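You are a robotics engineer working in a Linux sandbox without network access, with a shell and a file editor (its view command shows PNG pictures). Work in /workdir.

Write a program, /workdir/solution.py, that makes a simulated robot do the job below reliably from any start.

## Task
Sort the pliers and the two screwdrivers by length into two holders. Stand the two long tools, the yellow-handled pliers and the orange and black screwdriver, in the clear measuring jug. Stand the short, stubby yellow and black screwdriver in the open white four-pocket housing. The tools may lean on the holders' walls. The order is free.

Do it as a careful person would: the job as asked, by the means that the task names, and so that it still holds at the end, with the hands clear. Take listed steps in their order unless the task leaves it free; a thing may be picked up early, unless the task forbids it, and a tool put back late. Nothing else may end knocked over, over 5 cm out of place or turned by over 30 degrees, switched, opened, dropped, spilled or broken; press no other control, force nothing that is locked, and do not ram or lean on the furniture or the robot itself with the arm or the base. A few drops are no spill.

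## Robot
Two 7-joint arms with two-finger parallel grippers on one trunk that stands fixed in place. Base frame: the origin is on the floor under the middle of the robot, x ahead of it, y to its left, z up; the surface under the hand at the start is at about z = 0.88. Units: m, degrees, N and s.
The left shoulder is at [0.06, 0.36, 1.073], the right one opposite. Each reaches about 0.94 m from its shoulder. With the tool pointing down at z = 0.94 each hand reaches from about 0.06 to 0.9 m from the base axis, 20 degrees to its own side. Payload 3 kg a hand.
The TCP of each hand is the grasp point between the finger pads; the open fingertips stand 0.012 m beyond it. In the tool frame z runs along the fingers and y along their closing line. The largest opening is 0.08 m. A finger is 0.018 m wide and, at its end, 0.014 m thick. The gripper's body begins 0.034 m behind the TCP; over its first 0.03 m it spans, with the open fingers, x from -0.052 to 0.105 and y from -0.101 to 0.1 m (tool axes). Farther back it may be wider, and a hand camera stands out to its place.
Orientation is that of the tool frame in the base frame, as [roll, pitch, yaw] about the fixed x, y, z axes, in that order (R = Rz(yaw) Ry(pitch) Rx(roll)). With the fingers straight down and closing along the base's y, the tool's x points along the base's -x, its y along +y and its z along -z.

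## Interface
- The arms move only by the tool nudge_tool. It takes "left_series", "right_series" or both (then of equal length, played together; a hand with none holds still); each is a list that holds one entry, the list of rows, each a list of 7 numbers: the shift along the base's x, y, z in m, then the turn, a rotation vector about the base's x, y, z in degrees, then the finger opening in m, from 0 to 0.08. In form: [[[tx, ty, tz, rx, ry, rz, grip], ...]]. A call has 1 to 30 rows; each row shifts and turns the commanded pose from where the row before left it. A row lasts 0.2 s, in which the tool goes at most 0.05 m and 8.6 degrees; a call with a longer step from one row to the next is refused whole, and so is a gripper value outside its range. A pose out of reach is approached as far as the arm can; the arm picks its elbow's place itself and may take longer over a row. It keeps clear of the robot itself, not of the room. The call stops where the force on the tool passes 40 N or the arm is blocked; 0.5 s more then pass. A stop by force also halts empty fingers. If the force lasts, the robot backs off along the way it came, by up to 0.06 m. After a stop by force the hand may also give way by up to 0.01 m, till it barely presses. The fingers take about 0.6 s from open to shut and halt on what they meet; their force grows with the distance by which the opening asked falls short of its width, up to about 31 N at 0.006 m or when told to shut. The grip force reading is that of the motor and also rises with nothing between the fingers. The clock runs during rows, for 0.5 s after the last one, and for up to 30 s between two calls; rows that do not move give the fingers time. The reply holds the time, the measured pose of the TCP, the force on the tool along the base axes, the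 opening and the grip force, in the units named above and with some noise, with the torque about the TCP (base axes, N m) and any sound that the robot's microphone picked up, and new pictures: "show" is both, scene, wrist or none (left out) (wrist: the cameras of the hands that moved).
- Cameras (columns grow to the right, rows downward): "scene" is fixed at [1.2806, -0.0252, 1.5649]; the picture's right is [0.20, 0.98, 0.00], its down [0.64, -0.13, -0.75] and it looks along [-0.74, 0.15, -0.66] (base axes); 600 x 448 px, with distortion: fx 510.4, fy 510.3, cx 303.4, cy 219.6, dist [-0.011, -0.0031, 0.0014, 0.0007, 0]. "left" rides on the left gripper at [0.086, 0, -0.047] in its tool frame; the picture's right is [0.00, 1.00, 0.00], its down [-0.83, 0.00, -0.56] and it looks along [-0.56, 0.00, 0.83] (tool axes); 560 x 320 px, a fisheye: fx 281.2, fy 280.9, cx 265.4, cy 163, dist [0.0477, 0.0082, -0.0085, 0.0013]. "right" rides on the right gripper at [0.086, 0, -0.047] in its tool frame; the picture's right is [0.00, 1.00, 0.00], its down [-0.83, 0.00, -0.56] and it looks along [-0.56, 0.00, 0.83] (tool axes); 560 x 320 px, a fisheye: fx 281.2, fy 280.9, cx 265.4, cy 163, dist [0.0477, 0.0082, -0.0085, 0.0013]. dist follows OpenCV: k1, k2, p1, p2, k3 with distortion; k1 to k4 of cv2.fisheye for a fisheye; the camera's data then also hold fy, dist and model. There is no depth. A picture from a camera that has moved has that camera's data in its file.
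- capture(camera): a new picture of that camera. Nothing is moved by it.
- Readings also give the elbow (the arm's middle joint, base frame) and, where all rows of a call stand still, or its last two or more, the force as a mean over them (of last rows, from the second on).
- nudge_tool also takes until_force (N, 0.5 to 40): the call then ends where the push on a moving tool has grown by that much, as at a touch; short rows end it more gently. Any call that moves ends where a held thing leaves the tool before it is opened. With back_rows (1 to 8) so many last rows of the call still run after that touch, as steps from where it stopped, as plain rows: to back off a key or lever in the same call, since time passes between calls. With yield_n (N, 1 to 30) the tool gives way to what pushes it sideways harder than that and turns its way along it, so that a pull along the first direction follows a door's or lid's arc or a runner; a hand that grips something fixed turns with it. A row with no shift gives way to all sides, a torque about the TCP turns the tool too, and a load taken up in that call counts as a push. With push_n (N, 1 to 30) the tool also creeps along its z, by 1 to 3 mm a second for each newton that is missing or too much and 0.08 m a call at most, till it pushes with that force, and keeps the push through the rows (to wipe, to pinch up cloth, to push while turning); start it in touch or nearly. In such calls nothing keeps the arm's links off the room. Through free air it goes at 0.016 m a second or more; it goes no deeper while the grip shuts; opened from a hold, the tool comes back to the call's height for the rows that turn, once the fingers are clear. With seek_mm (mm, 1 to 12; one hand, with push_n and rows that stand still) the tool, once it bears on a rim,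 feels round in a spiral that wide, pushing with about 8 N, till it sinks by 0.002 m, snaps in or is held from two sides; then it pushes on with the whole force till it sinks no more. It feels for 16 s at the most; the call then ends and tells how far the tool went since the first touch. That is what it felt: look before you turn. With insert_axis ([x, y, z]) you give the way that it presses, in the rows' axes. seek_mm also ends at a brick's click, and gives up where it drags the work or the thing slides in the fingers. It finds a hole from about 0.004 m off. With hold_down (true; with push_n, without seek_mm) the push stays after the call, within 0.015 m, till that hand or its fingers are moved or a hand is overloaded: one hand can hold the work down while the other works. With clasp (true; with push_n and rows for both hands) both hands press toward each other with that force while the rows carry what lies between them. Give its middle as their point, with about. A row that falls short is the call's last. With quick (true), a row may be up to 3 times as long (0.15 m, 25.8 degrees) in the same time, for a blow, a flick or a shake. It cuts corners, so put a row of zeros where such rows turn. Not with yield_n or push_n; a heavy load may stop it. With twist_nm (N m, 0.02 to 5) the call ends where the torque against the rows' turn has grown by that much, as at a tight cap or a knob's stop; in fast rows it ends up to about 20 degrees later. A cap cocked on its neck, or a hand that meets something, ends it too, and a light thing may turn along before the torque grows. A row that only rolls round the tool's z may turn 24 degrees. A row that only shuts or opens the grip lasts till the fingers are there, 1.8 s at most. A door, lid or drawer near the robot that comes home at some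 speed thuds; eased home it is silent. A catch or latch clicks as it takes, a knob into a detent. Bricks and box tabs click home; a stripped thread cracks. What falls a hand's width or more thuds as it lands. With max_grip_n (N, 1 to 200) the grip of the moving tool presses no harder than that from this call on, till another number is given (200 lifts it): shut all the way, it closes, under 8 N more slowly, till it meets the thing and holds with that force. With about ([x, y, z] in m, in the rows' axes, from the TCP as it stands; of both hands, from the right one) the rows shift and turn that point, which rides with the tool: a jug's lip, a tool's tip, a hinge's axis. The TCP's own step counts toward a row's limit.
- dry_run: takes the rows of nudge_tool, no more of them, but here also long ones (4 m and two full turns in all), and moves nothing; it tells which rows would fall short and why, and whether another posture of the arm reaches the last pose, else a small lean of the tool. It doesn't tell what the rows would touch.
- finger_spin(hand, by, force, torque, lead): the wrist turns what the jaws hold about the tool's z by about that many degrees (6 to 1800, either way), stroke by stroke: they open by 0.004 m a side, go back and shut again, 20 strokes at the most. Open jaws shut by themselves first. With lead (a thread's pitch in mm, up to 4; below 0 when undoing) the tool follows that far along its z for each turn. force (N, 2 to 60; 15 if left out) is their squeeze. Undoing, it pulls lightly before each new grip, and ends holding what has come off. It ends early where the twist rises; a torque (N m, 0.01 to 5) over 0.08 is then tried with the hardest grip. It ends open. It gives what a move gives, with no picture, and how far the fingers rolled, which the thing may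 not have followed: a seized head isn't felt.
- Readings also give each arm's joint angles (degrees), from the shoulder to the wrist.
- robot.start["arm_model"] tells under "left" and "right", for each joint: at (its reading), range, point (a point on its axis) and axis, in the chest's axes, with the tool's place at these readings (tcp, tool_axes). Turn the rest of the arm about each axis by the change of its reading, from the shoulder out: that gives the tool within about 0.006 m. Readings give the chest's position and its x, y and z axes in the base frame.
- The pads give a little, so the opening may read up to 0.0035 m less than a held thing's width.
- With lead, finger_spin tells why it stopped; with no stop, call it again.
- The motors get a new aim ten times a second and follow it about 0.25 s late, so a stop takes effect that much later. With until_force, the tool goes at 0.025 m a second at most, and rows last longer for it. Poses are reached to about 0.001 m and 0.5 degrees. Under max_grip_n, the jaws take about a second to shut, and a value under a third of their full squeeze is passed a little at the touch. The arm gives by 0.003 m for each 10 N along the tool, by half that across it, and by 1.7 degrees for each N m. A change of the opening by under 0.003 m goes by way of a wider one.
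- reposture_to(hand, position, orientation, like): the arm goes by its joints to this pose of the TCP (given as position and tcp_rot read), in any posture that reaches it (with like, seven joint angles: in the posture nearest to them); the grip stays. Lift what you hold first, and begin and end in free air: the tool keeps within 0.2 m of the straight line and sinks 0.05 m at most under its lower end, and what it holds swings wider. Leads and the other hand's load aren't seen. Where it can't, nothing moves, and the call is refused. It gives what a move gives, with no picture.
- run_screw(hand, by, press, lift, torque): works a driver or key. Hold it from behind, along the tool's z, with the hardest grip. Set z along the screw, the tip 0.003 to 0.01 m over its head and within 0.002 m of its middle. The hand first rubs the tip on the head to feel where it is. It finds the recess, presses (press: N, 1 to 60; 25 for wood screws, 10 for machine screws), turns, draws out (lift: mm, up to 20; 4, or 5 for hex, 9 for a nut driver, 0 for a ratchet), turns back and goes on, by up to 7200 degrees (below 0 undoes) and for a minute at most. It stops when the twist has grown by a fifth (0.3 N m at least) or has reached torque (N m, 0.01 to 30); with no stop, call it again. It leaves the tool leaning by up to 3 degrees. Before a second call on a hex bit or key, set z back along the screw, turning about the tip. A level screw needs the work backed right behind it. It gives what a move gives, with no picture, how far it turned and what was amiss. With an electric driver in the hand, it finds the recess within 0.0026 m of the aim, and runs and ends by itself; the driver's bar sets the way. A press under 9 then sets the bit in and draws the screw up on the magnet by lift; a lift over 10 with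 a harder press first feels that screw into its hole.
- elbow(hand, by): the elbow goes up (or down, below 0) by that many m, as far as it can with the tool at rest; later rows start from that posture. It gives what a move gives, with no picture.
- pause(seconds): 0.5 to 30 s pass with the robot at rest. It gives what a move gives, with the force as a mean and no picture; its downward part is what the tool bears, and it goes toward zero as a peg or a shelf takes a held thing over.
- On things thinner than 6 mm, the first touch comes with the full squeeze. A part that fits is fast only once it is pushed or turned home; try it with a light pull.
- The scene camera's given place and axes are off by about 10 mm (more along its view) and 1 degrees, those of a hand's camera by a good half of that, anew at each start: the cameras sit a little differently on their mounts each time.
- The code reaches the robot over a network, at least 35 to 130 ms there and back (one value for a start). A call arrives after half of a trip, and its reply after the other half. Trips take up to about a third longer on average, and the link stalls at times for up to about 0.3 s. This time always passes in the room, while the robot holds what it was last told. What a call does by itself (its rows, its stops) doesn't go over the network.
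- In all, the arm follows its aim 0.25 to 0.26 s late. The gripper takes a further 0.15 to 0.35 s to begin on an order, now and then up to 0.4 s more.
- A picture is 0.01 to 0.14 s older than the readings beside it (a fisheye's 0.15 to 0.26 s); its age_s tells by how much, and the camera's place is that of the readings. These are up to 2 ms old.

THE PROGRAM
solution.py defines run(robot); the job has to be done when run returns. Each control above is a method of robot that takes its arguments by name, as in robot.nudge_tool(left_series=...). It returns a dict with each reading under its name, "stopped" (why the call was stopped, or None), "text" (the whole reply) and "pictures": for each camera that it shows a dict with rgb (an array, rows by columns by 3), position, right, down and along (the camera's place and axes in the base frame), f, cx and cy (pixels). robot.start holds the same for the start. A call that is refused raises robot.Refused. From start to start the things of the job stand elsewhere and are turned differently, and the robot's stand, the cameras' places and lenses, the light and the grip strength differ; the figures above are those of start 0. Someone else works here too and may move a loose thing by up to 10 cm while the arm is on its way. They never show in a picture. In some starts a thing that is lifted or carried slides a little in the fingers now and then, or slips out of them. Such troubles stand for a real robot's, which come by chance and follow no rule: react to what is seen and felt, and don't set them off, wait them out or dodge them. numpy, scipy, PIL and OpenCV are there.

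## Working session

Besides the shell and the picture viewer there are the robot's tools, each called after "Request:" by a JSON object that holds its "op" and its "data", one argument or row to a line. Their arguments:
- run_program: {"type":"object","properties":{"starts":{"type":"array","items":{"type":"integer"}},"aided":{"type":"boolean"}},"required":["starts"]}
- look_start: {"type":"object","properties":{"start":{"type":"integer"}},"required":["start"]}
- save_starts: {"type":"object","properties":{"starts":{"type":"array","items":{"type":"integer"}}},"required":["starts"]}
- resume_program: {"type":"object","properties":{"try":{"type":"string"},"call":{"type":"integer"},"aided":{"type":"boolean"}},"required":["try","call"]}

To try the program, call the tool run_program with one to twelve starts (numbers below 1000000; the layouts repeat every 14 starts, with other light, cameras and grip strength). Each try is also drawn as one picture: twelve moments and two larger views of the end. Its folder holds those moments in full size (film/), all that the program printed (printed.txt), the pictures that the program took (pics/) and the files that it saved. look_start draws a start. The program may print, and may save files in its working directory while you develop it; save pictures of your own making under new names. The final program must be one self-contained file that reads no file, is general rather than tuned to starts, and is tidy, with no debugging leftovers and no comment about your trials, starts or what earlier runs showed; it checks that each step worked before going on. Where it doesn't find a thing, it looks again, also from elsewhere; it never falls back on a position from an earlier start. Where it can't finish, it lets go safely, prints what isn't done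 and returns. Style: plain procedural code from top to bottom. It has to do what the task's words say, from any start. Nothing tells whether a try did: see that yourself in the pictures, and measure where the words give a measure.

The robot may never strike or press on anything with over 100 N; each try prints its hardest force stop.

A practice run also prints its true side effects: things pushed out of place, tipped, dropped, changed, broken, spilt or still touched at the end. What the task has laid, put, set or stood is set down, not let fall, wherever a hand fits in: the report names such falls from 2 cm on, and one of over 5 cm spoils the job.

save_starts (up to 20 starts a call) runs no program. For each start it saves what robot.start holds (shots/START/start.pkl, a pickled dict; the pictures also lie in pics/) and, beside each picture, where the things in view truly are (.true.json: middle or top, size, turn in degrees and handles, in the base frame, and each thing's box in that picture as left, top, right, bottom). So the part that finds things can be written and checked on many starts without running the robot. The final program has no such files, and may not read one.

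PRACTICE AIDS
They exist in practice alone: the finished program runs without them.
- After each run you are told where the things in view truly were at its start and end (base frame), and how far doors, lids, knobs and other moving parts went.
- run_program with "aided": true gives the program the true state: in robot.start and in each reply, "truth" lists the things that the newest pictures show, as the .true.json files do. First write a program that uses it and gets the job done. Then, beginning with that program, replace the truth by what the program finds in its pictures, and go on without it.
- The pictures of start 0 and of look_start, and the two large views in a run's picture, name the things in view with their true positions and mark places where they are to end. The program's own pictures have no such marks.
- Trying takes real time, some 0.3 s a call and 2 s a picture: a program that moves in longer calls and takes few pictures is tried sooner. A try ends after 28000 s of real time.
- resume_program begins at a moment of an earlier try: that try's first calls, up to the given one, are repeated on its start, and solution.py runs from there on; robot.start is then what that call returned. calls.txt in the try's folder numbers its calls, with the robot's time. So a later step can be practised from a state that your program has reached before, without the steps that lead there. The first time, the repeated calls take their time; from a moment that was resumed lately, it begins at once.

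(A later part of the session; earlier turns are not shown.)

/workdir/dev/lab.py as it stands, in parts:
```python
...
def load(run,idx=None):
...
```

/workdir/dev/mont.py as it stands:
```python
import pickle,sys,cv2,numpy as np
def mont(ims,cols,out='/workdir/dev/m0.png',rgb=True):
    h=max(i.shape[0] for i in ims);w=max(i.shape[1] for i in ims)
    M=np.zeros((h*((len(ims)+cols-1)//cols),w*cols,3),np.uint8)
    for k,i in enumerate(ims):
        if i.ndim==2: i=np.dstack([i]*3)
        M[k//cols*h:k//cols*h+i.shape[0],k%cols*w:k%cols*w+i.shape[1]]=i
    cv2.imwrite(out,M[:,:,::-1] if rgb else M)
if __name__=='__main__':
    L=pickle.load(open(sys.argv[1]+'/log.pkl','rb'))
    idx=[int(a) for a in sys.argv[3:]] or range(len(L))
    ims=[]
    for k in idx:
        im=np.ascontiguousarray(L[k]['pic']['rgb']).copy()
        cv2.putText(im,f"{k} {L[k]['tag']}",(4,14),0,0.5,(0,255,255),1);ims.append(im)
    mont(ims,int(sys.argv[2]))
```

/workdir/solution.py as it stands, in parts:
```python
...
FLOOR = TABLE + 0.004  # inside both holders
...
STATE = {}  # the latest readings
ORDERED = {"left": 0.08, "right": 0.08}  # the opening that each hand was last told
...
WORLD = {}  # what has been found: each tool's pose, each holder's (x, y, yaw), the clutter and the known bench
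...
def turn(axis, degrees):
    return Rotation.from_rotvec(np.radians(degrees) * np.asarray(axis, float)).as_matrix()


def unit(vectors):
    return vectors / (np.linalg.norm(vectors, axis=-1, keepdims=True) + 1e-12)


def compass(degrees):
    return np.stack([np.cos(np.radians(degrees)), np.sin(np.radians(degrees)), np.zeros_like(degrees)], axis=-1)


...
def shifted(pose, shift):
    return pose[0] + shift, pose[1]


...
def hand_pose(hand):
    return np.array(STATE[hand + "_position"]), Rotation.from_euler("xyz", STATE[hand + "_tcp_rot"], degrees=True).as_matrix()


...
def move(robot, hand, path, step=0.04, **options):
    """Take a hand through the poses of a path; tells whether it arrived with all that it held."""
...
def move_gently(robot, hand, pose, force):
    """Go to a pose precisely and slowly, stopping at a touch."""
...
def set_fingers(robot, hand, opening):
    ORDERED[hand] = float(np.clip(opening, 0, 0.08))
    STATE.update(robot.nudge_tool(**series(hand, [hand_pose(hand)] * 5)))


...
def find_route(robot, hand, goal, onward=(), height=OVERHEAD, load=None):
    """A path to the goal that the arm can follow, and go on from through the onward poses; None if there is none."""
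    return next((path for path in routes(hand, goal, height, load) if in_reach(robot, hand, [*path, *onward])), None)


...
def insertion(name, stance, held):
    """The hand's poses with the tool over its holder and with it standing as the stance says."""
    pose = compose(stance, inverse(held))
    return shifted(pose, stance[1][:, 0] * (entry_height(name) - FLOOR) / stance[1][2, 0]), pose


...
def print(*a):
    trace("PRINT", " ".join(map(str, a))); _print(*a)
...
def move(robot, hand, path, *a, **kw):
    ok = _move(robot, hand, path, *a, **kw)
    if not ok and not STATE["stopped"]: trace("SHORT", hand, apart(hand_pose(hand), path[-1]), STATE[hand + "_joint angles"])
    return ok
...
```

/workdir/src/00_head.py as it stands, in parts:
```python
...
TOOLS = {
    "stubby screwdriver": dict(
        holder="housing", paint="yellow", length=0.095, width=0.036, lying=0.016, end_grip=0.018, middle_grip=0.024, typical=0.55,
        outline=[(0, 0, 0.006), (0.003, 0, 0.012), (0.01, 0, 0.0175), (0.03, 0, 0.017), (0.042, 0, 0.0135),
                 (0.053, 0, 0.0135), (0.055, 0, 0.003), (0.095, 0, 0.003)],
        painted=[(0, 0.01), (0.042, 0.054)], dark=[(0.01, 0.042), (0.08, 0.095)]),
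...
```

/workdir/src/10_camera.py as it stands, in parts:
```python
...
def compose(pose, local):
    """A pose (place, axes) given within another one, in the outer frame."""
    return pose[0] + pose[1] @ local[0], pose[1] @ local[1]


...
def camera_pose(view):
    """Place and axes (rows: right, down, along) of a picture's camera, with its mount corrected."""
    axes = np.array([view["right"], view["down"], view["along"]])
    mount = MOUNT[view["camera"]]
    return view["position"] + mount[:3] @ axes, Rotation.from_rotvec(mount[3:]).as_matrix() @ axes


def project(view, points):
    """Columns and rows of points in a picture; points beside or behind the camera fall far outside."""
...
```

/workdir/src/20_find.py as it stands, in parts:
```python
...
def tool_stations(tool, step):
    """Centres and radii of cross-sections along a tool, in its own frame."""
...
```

View /workdir/runs/008_start20/film.png

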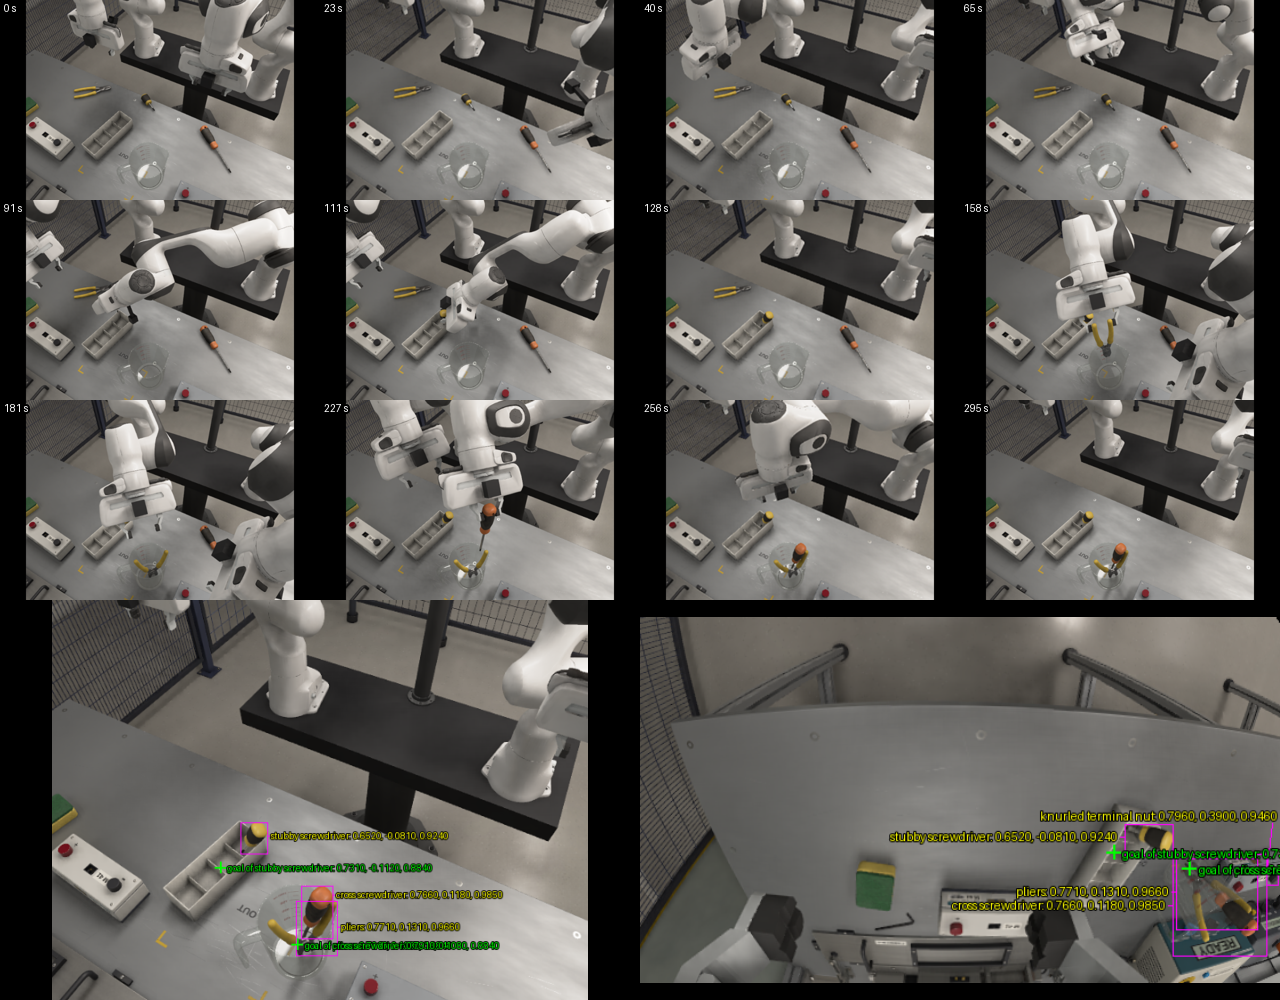

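```bash
cd /workdir; python3 dev/mont.py runs/008_start20 3 15 16 17 21 23 24 35 37 36 46 47 48
```

```text
(no output)
```

View /workdir/dev/m0.png

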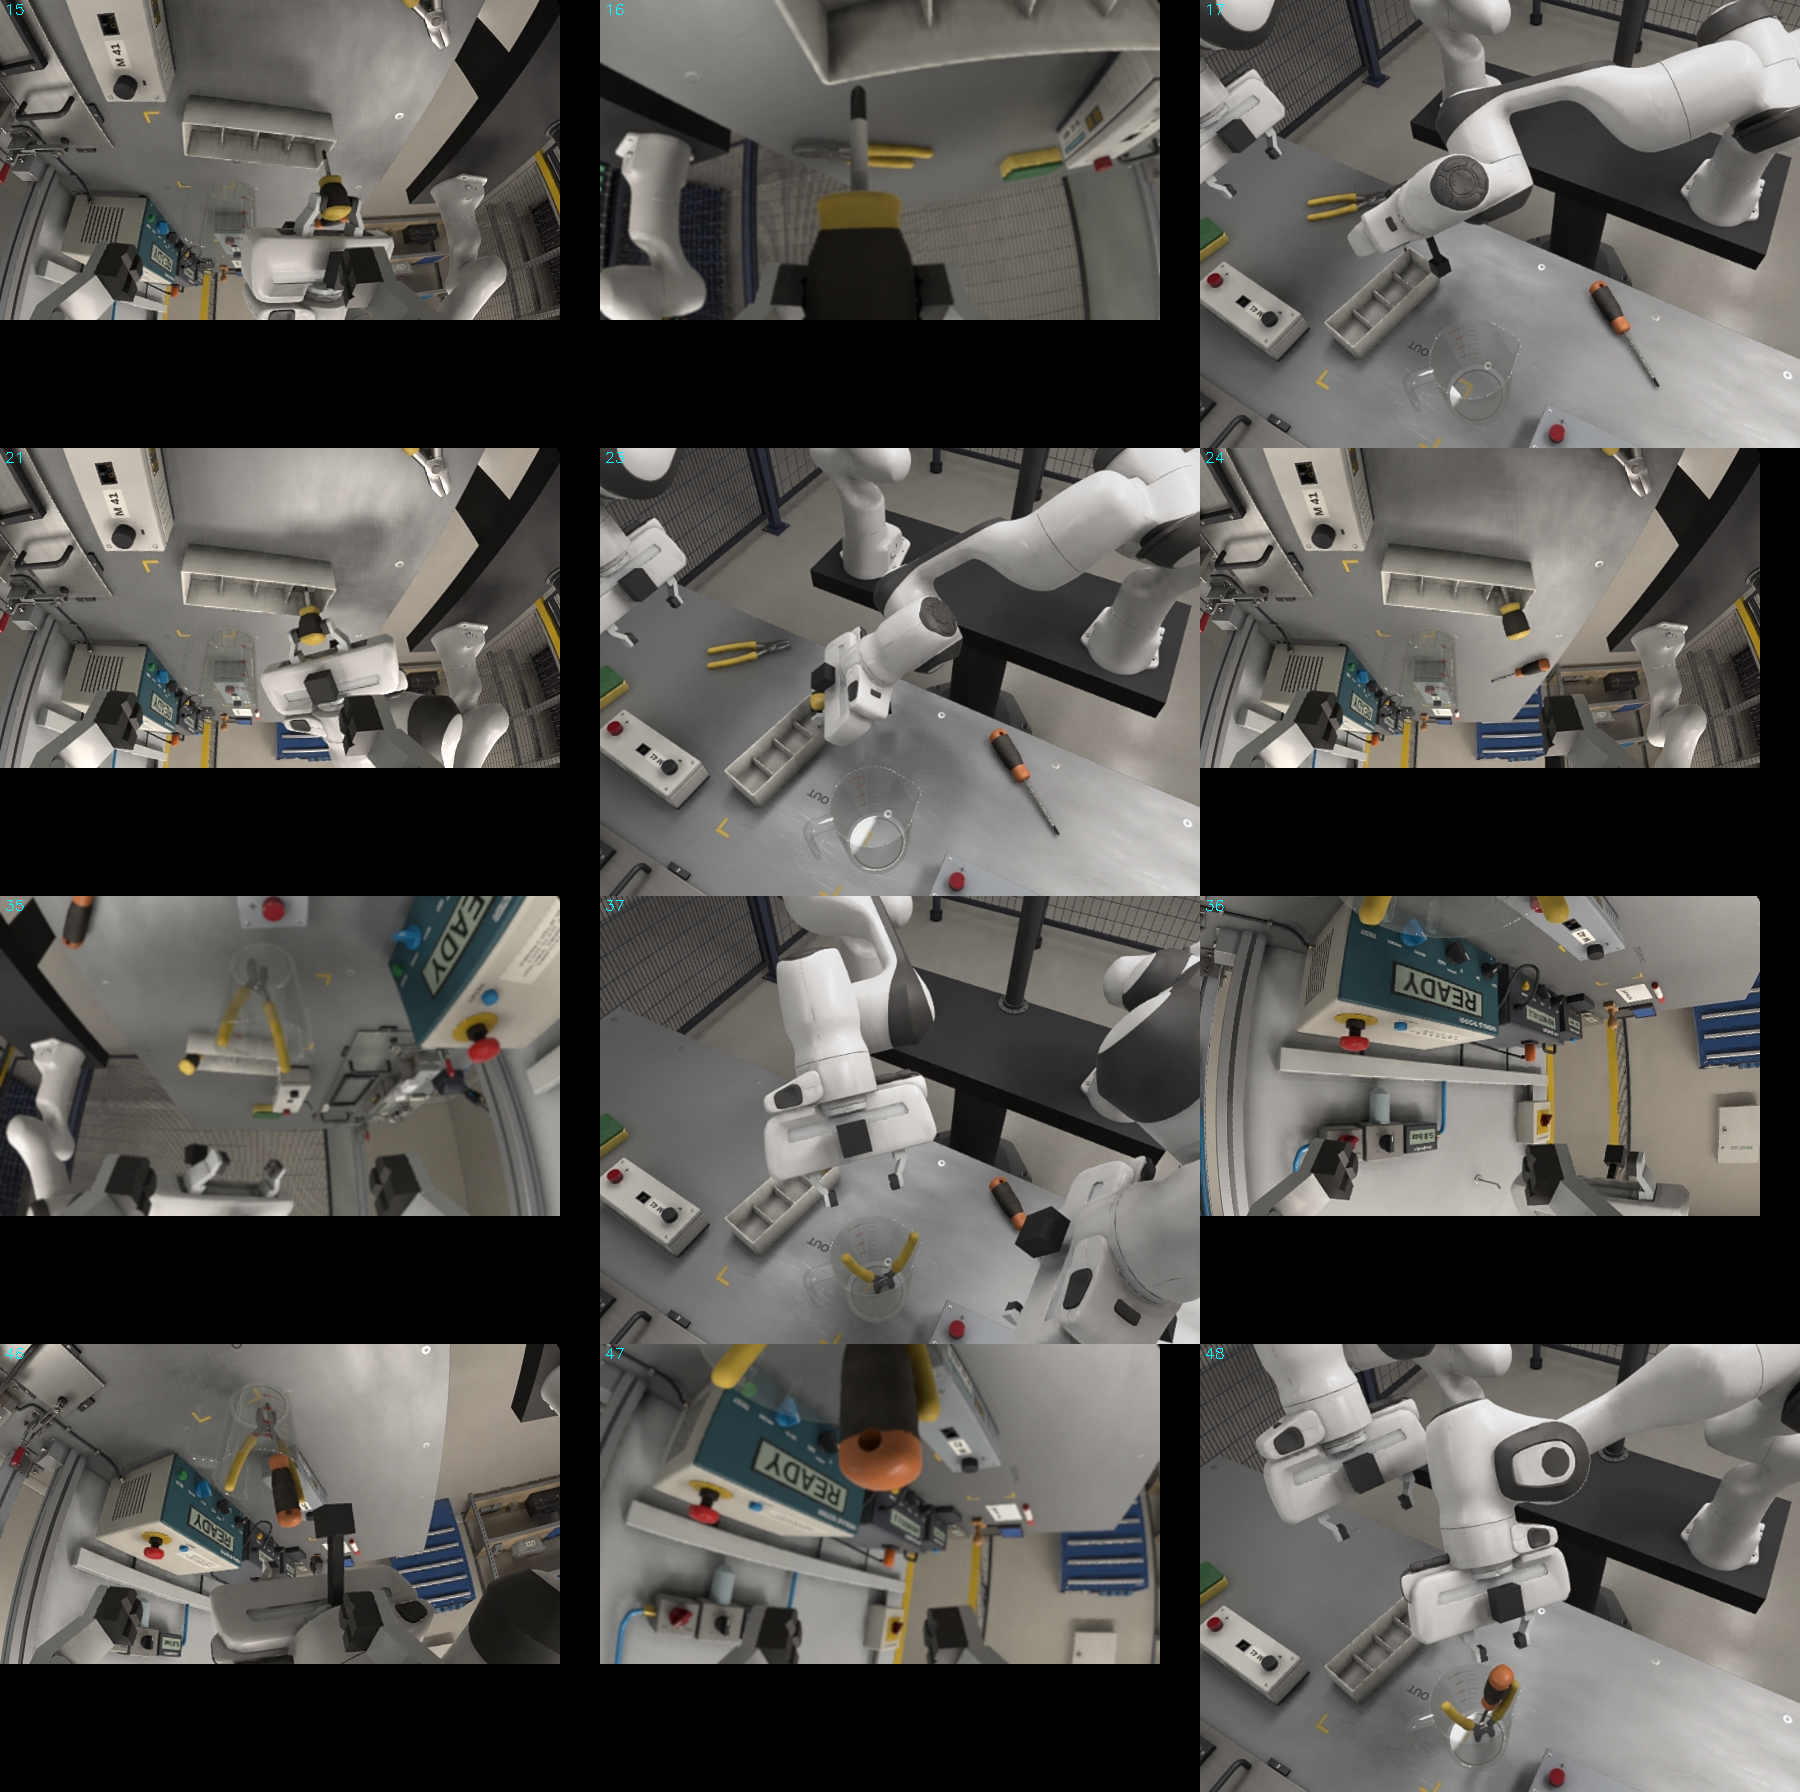

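```bash
cd /workdir; sed -n 64,72p runs/008_start20/calls.txt | cut -c1-150; cat > dev/e5.py <<'E'

def trace(*a): pass
def run(robot):
    STATE.update(robot.start); hand = "left"; ORDERED[hand] = 0
    name = "stubby screwdriver"
    def show(tag):
        r = robot.capture(camera="right")
        for t in r["truth"]:
            if t["name"] == name:
                d = np.subtract(t["handles"][0], t["centre"]); c = (np.array(t["centre"]) - (0.731, -0.1127, 0)) @ turn(Z, 170)
                print(tag, c.round(4), "lean", round(np.degrees(np.arccos(unit(d)[2]))), t["yaw"], t["foot_top_z"], STATE[hand + "_ft_force"], STATE["stopped"] and STATE["stopped"][:16])
    show("touch")
    pose = hand_pose(hand)
    axis = pose[1] @ unit(np.array([1., 0, 1])); tip = pose[0] + axis * 0.078
    toward = compass(170 - 45)
    for k in range(1, 7):
        R = turn(np.cross(Z, toward), 2.5 * k)
        ok = move(robot, hand, [(tip + R @ (pose[0] - tip), R @ pose[1])], 0.002, until_force=1.0)
        STATE.update(robot.pause(seconds=0.6))
        show(k * 2.5)
        if not ok: break
    set_fingers(robot, hand, 0.046); show("open")
    axis = hand_pose(hand)[1] @ unit(np.array([1., 0, 1]))
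    move(robot, hand, [shifted(hand_pose(hand), -0.06 * axis)], 0.01); show("gone")
E
cat src/*.py dev/e5.py > solution.py
```

```text
64 110.2 s nudge_tool
65 110.4 s capture
66 110.6 s capture
67 110.8 s capture
68 112.6 s nudge_tool
69 114.5 s nudge_tool
70 116.7 s nudge_tool
71 118.3 s nudge_tool
72 118.5 s capture
```

Request:
{"op": "resume_program", "data": {
  "try": "008_start20",
  "call": 68,
  "aided": true
}}

```text
start 20: the program ran to its end; ended at 120 s after 8 calls; force stops 0; side effects: none; picture: runs/009_start20/film.png
truly, at the start (base frame, m): pliers middle [0.578, -0.327, 0.888], turned 132.0 degrees; jug top [0.79, 0.108, 0.884], turned -42.0 degrees; cross screwdriver middle [0.58, 0.28, 0.895], turned 53.0 degrees; stubby screwdriver middle [0.512, -0.059, 0.896], turned 63.0 degrees; housing top [0.731, -0.113, 0.884], turned 170.0 degrees; module housing middle [0.731, -0.113, 0.905], turned 170.0 degrees; knurled terminal nut middle [0.804, 0.25, 0.946], turned -87.0 degrees; measuring jug middle [0.801, 0.098, 0.952], turned -42.0 degrees; knurled terminal nut middle [0.865, -0.24, 0.946], turned -94.0 degrees; battery module middle [0.8, 0.32, 0.913], turned -87.0 degrees; knurled terminal nut middle [0.796, 0.39, 0.946], turned -87.0 degrees; knurled terminal nut middle [0.855, -0.38, 0.946], turned -94.0 degrees; battery module middle [0.86, -0.31, 0.913], turned -94.0 degrees
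truly, at the end (base frame, m): pliers middle [0.578, -0.327, 0.888], turned 132.0 degrees; jug top [0.79, 0.108, 0.884], turned -42.0 degrees; cross screwdriver middle [0.58, 0.28, 0.895], turned 53.0 degrees; stubby screwdriver middle [0.658, -0.089, 0.92], turned -55.0 degrees; housing top [0.731, -0.113, 0.884], turned 170.0 degrees; module housing middle [0.731, -0.113, 0.905], turned 170.0 degrees; knurled terminal nut middle [0.855, -0.38, 0.946], turned -94.0 degrees; measuring jug middle [0.801, 0.098, 0.952], turned -42.0 degrees; knurled terminal nut middle [0.865, -0.24, 0.946], turned -94.0 degrees; battery module middle [0.86, -0.31, 0.913], turned -94.0 degrees; sponge middle [0.8, -0.525, 0.896]; knurled terminal nut middle [0.804, 0.25, 0.946], turned -87.0 degrees; module carrier middle [1.05, -0.379, 0.903], turned 90.0 degrees; test button middle [0.976, 0.157, 0.93], slid to -0.0 (shut 0.0, open 0.003); battery module middle [0.8, 0.32, 0.913], turned -87.0 degrees; probe switch middle [0.97, 0.215, 0.93], turned to 0.0 degrees (shut 0.0, open 90.0)
truly, parts that move: emergency stop button slides from 0 (shut) to 8 (open) mm: 0 at the start, 0 to 0 on the way, 0 at the end; test button slides from 0 (shut) to 3 (open) mm: -0 at the start, -0 to -0 on the way, -0 at the end; reset button slides from 0 (shut) to 3 (open) mm: -0 at the start, -0 to -0 on the way, -0 at the end; probe switch turns from 0 (shut) to 90 (open) degrees: 0 at the start, 0 to 0 on the way, 0 at the end; test range dial turns from 0 (shut) to 90 (open) degrees: 0 at the start, 0 to 0 on the way, 0 at the end; tester power switch turns from 0 (shut) to 90 (open) degrees: 90 at the start, 90 to 90 on the way, 90 at the end; charge start button slides from 0 (shut) to 3 (open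) mm: -0 at the start, -0 to -0 on the way, -0 at the end
touch [ 0.0808 -0.0149  0.931 ] lean 0 -109.0 [0.883, 0.98] [-0.6, 0.5, -0.1] stopped in row 5
2.5 [ 0.0816 -0.0137  0.931 ] lean 0 -98.0 [0.883, 0.98] [0.3, 0.8, -0.8] None
open [ 0.076  -0.0107  0.92  ] lean 32 -55.0 [0.869, 0.97] [0.0, 0.0, -0.2] None
gone [ 0.076  -0.0107  0.92  ] lean 32 -55.0 [0.869, 0.97] [-0.3, -0.4, -0.7] None
```

```bash
cd /workdir; cat >> dev/lab.py <<'E'
def overlay(v,name,pose,size=110,zoom=4,layer=None,spread=None):
    tool=TOOLS[name];c,r=tool_stations(tool,0.002,*pose[2:]);P=pose[0]+c@pose[1].T
    eye=camera_pose(v)[0];ac=unit(np.cross(pose[1][:,0],eye-P));tw=np.cross(ac,pose[1][:,0])
    pts=np.vstack([P+ac*r[:,None],P-ac*r[:,None]])
    marks=[pose[0]+s*pose[1][:,0]+np.interp(s,c[:len(c)//(2 if name=='pliers' else 1),0],r[:len(c)//(2 if name=='pliers' else 1)])*(np.cos(a)*tw[0]+np.sin(a)*ac[0]) for b in tool['painted']+tool['dark'] for s in b for a in np.linspace(-1.5,1.5,9)]
    u,w=project(v,pts);cu,cw=np.median(u),np.median(w)
    M=np.array([[zoom,0,zoom*(size/2-cu)],[0,zoom,zoom*(size/2-cw)]],float)
    src=v['rgb'] if layer is None else (np.dstack([v[tool['paint']],v['dark'],1-v['clear']])*255).astype(np.uint8)
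    im=cv2.warpAffine(np.ascontiguousarray(src),M,(int(size*zoom),)*2,flags=cv2.INTER_CUBIC)
    if layer is None: im=(255*(im/255.)**0.7).astype(np.uint8)
    for Q,col in((pts,(0,255,255)),(np.array(marks),(255,0,255))):
        for a,b in zip(*project(v,Q)):
            if abs(a)<1e4 and abs(b)<1e4: cv2.circle(im,(int(M[0,0]*a+M[0,2]),int(M[1,1]*b+M[1,2])),1,col,-1)
    return im
E
cat > dev/t7.py <<'E'
exec(open('/workdir/dev/lab.py').read())
V,T=load('008_start20',[15,16,18,19]);name='stubby screwdriver';held=V[0]['held']['left'][1];ims=[]
print(held)
for lay in(None,1):
  for v in V:
    STATE.update(v['state']);pose=compose(hand_pose('left'),held)
    ims.append(overlay(v,name,pose,*((260,1.5) if v['camera']=='left' else (78,5)),lay))
mont(ims,4)
E
python3 dev/t7.py
```

```text
(array([-0.0133,  0.    , -0.0132]), array([[ 0.7059, -0.    ,  0.7083],
       [ 0.    , -1.    ,  0.    ],
       [ 0.7083, -0.    , -0.7059]]))
```

View /workdir/dev/m0.png

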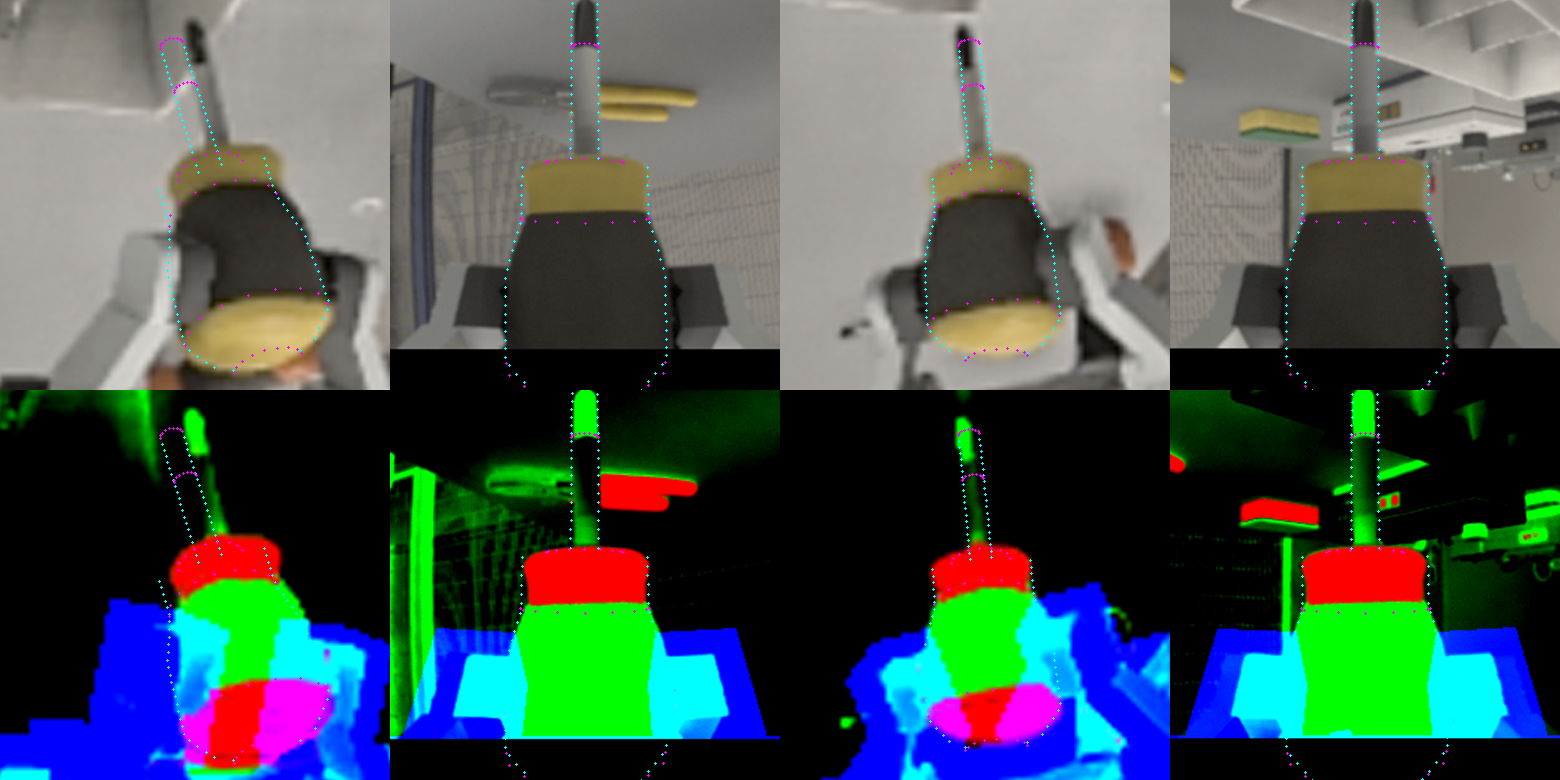

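```bash
cd /workdir; cat > dev/e5.py <<'E'

def trace(*a): pass
def run(robot):
    STATE.update(robot.start); hand = "left"; ORDERED[hand] = 0
    name = "stubby screwdriver"
    WORLD["housing"] = np.array([0.731, -0.1127, 170.]); WORLD["clutter"] = np.array([[0, 0, 0, 0.]])
    held = np.array([-0.0118, 0, -0.0118]), np.array([[.7071, 0, .7071], [0, -1, 0], [.7071, 0, -.7071]])
    def show(tag):
        for t in robot.capture(camera="scene")["truth"] + robot.capture(camera="left")["truth"]:
            if t["name"] == name:
                d = np.subtract(t["handles"][0], t["centre"]); c = (np.array(t["centre"]) - (0.731, -0.1127, 0)) @ turn(Z, 170)
                print(tag, c.round(4), "lean", round(np.degrees(np.arccos(unit(d)[2]))), t["yaw"], t["foot_top_z"], STATE[hand + "_ft_force"], STATE["stopped"] and STATE["stopped"][:16]); return
    for lean, press in ((6, 0.0), (12, 0.0)):
        toward = compass(170 - 45)
        def stance(lean, gap):
            tip = np.array([0.731, -0.1127, FLOOR]) + turn(Z, 170) @ (0.083 - gap, -0.020 + gap, 0) - toward * 0.046 * np.tan(np.radians(lean))
            frame = turn(np.cross(Z, toward), lean) @ turn(Z, 125 + 180) @ turn(Y, 90)
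            return tip - 0.095 * frame[:, 0], frame
        s = stance(lean, 0.003)
        entry, pose = insertion(name, s, held)
        if lean == 6: move(robot, hand, find_route(robot, hand, entry, [pose], 1.04, (name, held)))
        move_gently(robot, hand, shifted(pose, 0.005 * Z), 3)
        move_gently(robot, hand, shifted(insertion(name, stance(lean, press), held)[1], 0.003 * Z), 2); show("corner")
        move(robot, hand, [shifted(hand_pose(hand), -0.01 * Z)], 0.002, until_force=2); show("touch")
        down = hand_pose(hand)
        set_fingers(robot, hand, 0.046); STATE.update(robot.pause(seconds=2)); show("open")
        if lean == 12: break
        move(robot, hand, [shifted(down, -0.06 * s[1][:, 0])], 0.01); STATE.update(robot.pause(seconds=20)); show("gone")
        move_gently(robot, hand, down, 3); set_fingers(robot, hand, 0); show("again")
        move(robot, hand, [shifted(down, 0.006 * Z)], 0.01)
    move(robot, hand, [shifted(down, -0.06 * s[1][:, 0])], 0.01); STATE.update(robot.pause(seconds=20)); show("gone")
E
cat src/*.py dev/e5.py > solution.py
```

```text
(no output)
```

Request:
{"op": "resume_program", "data": {
  "try": "008_start20",
  "call": 45,
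  "aided": true
}}

```text
start 20: the program crashed; ended at 83 s after 3 calls; force stops 0; side effects: stubby screwdriver is still touched; picture: runs/010_start20/film.png
truly, at the start (base frame, m): pliers middle [0.578, -0.327, 0.888], turned 132.0 degrees; jug top [0.79, 0.108, 0.884], turned -42.0 degrees; cross screwdriver middle [0.58, 0.28, 0.895], turned 53.0 degrees; stubby screwdriver middle [0.512, -0.059, 0.896], turned 63.0 degrees; housing top [0.731, -0.113, 0.884], turned 170.0 degrees; module housing middle [0.731, -0.113, 0.905], turned 170.0 degrees; knurled terminal nut middle [0.804, 0.25, 0.946], turned -87.0 degrees; measuring jug middle [0.801, 0.098, 0.952], turned -42.0 degrees; knurled terminal nut middle [0.865, -0.24, 0.946], turned -94.0 degrees; battery module middle [0.8, 0.32, 0.913], turned -87.0 degrees; knurled terminal nut middle [0.796, 0.39, 0.946], turned -87.0 degrees; knurled terminal nut middle [0.855, -0.38, 0.946], turned -94.0 degrees; battery module middle [0.86, -0.31, 0.913], turned -94.0 degrees
truly, at the end (base frame, m): pliers middle [0.578, -0.327, 0.888], turned 132.0 degrees; jug top [0.79, 0.108, 0.884], turned -42.0 degrees; cross screwdriver middle [0.58, 0.28, 0.895], turned 53.0 degrees; stubby screwdriver middle [0.508, -0.072, 0.938], turned 65.0 degrees; housing top [0.731, -0.113, 0.884], turned 170.0 degrees; module housing middle [0.731, -0.113, 0.905], turned 170.0 degrees; measuring jug middle [0.801, 0.098, 0.952], turned -42.0 degrees; knurled terminal nut middle [0.865, -0.24, 0.946], turned -94.0 degrees; battery module middle [0.86, -0.31, 0.913], turned -94.0 degrees
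truly, parts that move: emergency stop button slides from 0 (shut) to 8 (open) mm: 0 at the start, 0 to 0 on the way, 0 at the end; test button slides from 0 (shut) to 3 (open) mm: -0 at the start, -0 to -0 on the way, -0 at the end; reset button slides from 0 (shut) to 3 (open) mm: -0 at the start, -0 to -0 on the way, -0 at the end; probe switch turns from 0 (shut) to 90 (open) degrees: 0 at the start, 0 to 0 on the way, 0 at the end; test range dial turns from 0 (shut) to 90 (open) degrees: 0 at the start, 0 to 0 on the way, 0 at the end; tester power switch turns from 0 (shut) to 90 (open) degrees: 90 at the start, 90 to 90 on the way, 90 at the end; charge start button slides from 0 (shut) to 3 (open) mm: -0 at the start, -0 to -0 on the way, -0 at the end
Traceback (most recent call last):
  File "solution.py", line 1176, in run
    if lean == 6: move(robot, hand, find_route(robot, hand, entry, [pose], 1.04, (name, held)))
                  ~~~~^^^^^^^^^^^^^^^^^^^^^^^^^^^^^^^^^^^^^^^^^^^^^^^^^^^^^^^^^^^^^^^^^^^^^^^^^
  File "solution.py", line 548, in move
    poses = poses_along(hand, path, step, min(7, 240 * step))
  File "solution.py", line 515, in poses_along
    for pose in path:
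                ^^^^
TypeError: 'NoneType' object is not iterable
```

```bash
cd /workdir; sed -i 's/turn(Z, 125 + 180)/turn(Z, 125)/' dev/e5.py; cat src/*.py dev/e5.py > solution.py
```

```text
(no output)
```

Request:
{"op": "resume_program", "data": {
  "try": "008_start20",
  "call": 45,
  "aided": true
}}

```text
start 20: the program ran to its end; ended at 164 s after 41 calls; force stops 0; side effects: none; picture: runs/011_start20/film.png
truly, at the start (base frame, m): pliers middle [0.578, -0.327, 0.888], turned 132.0 degrees; jug top [0.79, 0.108, 0.884], turned -42.0 degrees; cross screwdriver middle [0.58, 0.28, 0.895], turned 53.0 degrees; stubby screwdriver middle [0.512, -0.059, 0.896], turned 63.0 degrees; housing top [0.731, -0.113, 0.884], turned 170.0 degrees; module housing middle [0.731, -0.113, 0.905], turned 170.0 degrees; knurled terminal nut middle [0.804, 0.25, 0.946], turned -87.0 degrees; measuring jug middle [0.801, 0.098, 0.952], turned -42.0 degrees; knurled terminal nut middle [0.865, -0.24, 0.946], turned -94.0 degrees; battery module middle [0.8, 0.32, 0.913], turned -87.0 degrees; knurled terminal nut middle [0.796, 0.39, 0.946], turned -87.0 degrees; knurled terminal nut middle [0.855, -0.38, 0.946], turned -94.0 degrees; battery module middle [0.86, -0.31, 0.913], turned -94.0 degrees
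truly, at the end (base frame, m): pliers middle [0.578, -0.327, 0.888], turned 132.0 degrees; jug top [0.79, 0.108, 0.884], turned -42.0 degrees; cross screwdriver middle [0.58, 0.28, 0.895], turned 53.0 degrees; stubby screwdriver middle [0.654, -0.081, 0.924], turned -60.0 degrees; housing top [0.731, -0.112, 0.884], turned 169.0 degrees; module housing middle [0.731, -0.112, 0.905], turned 169.0 degrees; measuring jug middle [0.801, 0.098, 0.952], turned -42.0 degrees; knurled terminal nut middle [0.865, -0.24, 0.946], turned -94.0 degrees; battery module middle [0.86, -0.31, 0.913], turned -94.0 degrees; knurled terminal nut middle [0.804, 0.25, 0.946], turned -87.0 degrees; knurled terminal nut middle [0.855, -0.38, 0.946], turned -94.0 degrees; test button middle [0.976, 0.157, 0.93], slid to -0.0 (shut 0.0, open 0.003); battery module middle [0.8, 0.32, 0.913], turned -87.0 degrees; probe switch middle [0.97, 0.215, 0.93], turned to 0.0 degrees (shut 0.0, open 90.0)
truly, parts that move: test button slides from 0 (shut) to 3 (open) mm: -0 at the start, -0 to -0 on the way, -0 at the end; probe switch turns from 0 (shut) to 90 (open) degrees: 0 at the start, 0 to 0 on the way, 0 at the end
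corner [ 0.0838 -0.0205  0.934 ] lean 5 -67.0 [0.884, 0.983] [0.4, 0.4, -1.2] None
touch [ 0.0827 -0.0196  0.93  ] lean 7 -67.0 [0.881, 0.98] [0.7, -0.4, 0.4] stopped in row 5
open [ 0.0823 -0.0177  0.924 ] lean 21 -57.0 [0.874, 0.974] [-0.9, -0.1, 1.0] None
gone [ 0.0823 -0.0177  0.924 ] lean 21 -57.0 [0.874, 0.974] [0.1, 0.7, 0.3] None
again [ 0.0813 -0.0178  0.924 ] lean 23 -58.0 [0.874, 0.975] [0.4, -0.5, 0.4] None
corner [ 0.0823 -0.0177  0.927 ] lean 28 -57.0 [0.877, 0.977] [0.6, -0.7, -0.3] None
touch [ 0.0823 -0.0177  0.926 ] lean 27 -57.0 [0.876, 0.976] [0.2, -0.9, -0.3] stopped in row 3
open [ 0.0813 -0.0178  0.924 ] lean 24 -60.0 [0.872, 0.975] [-0.3, -0.5, -0.4] None
gone [ 0.0813 -0.0178  0.924 ] lean 24 -60.0 [0.872, 0.975] [0.2, 0.2, 0.8] None
```

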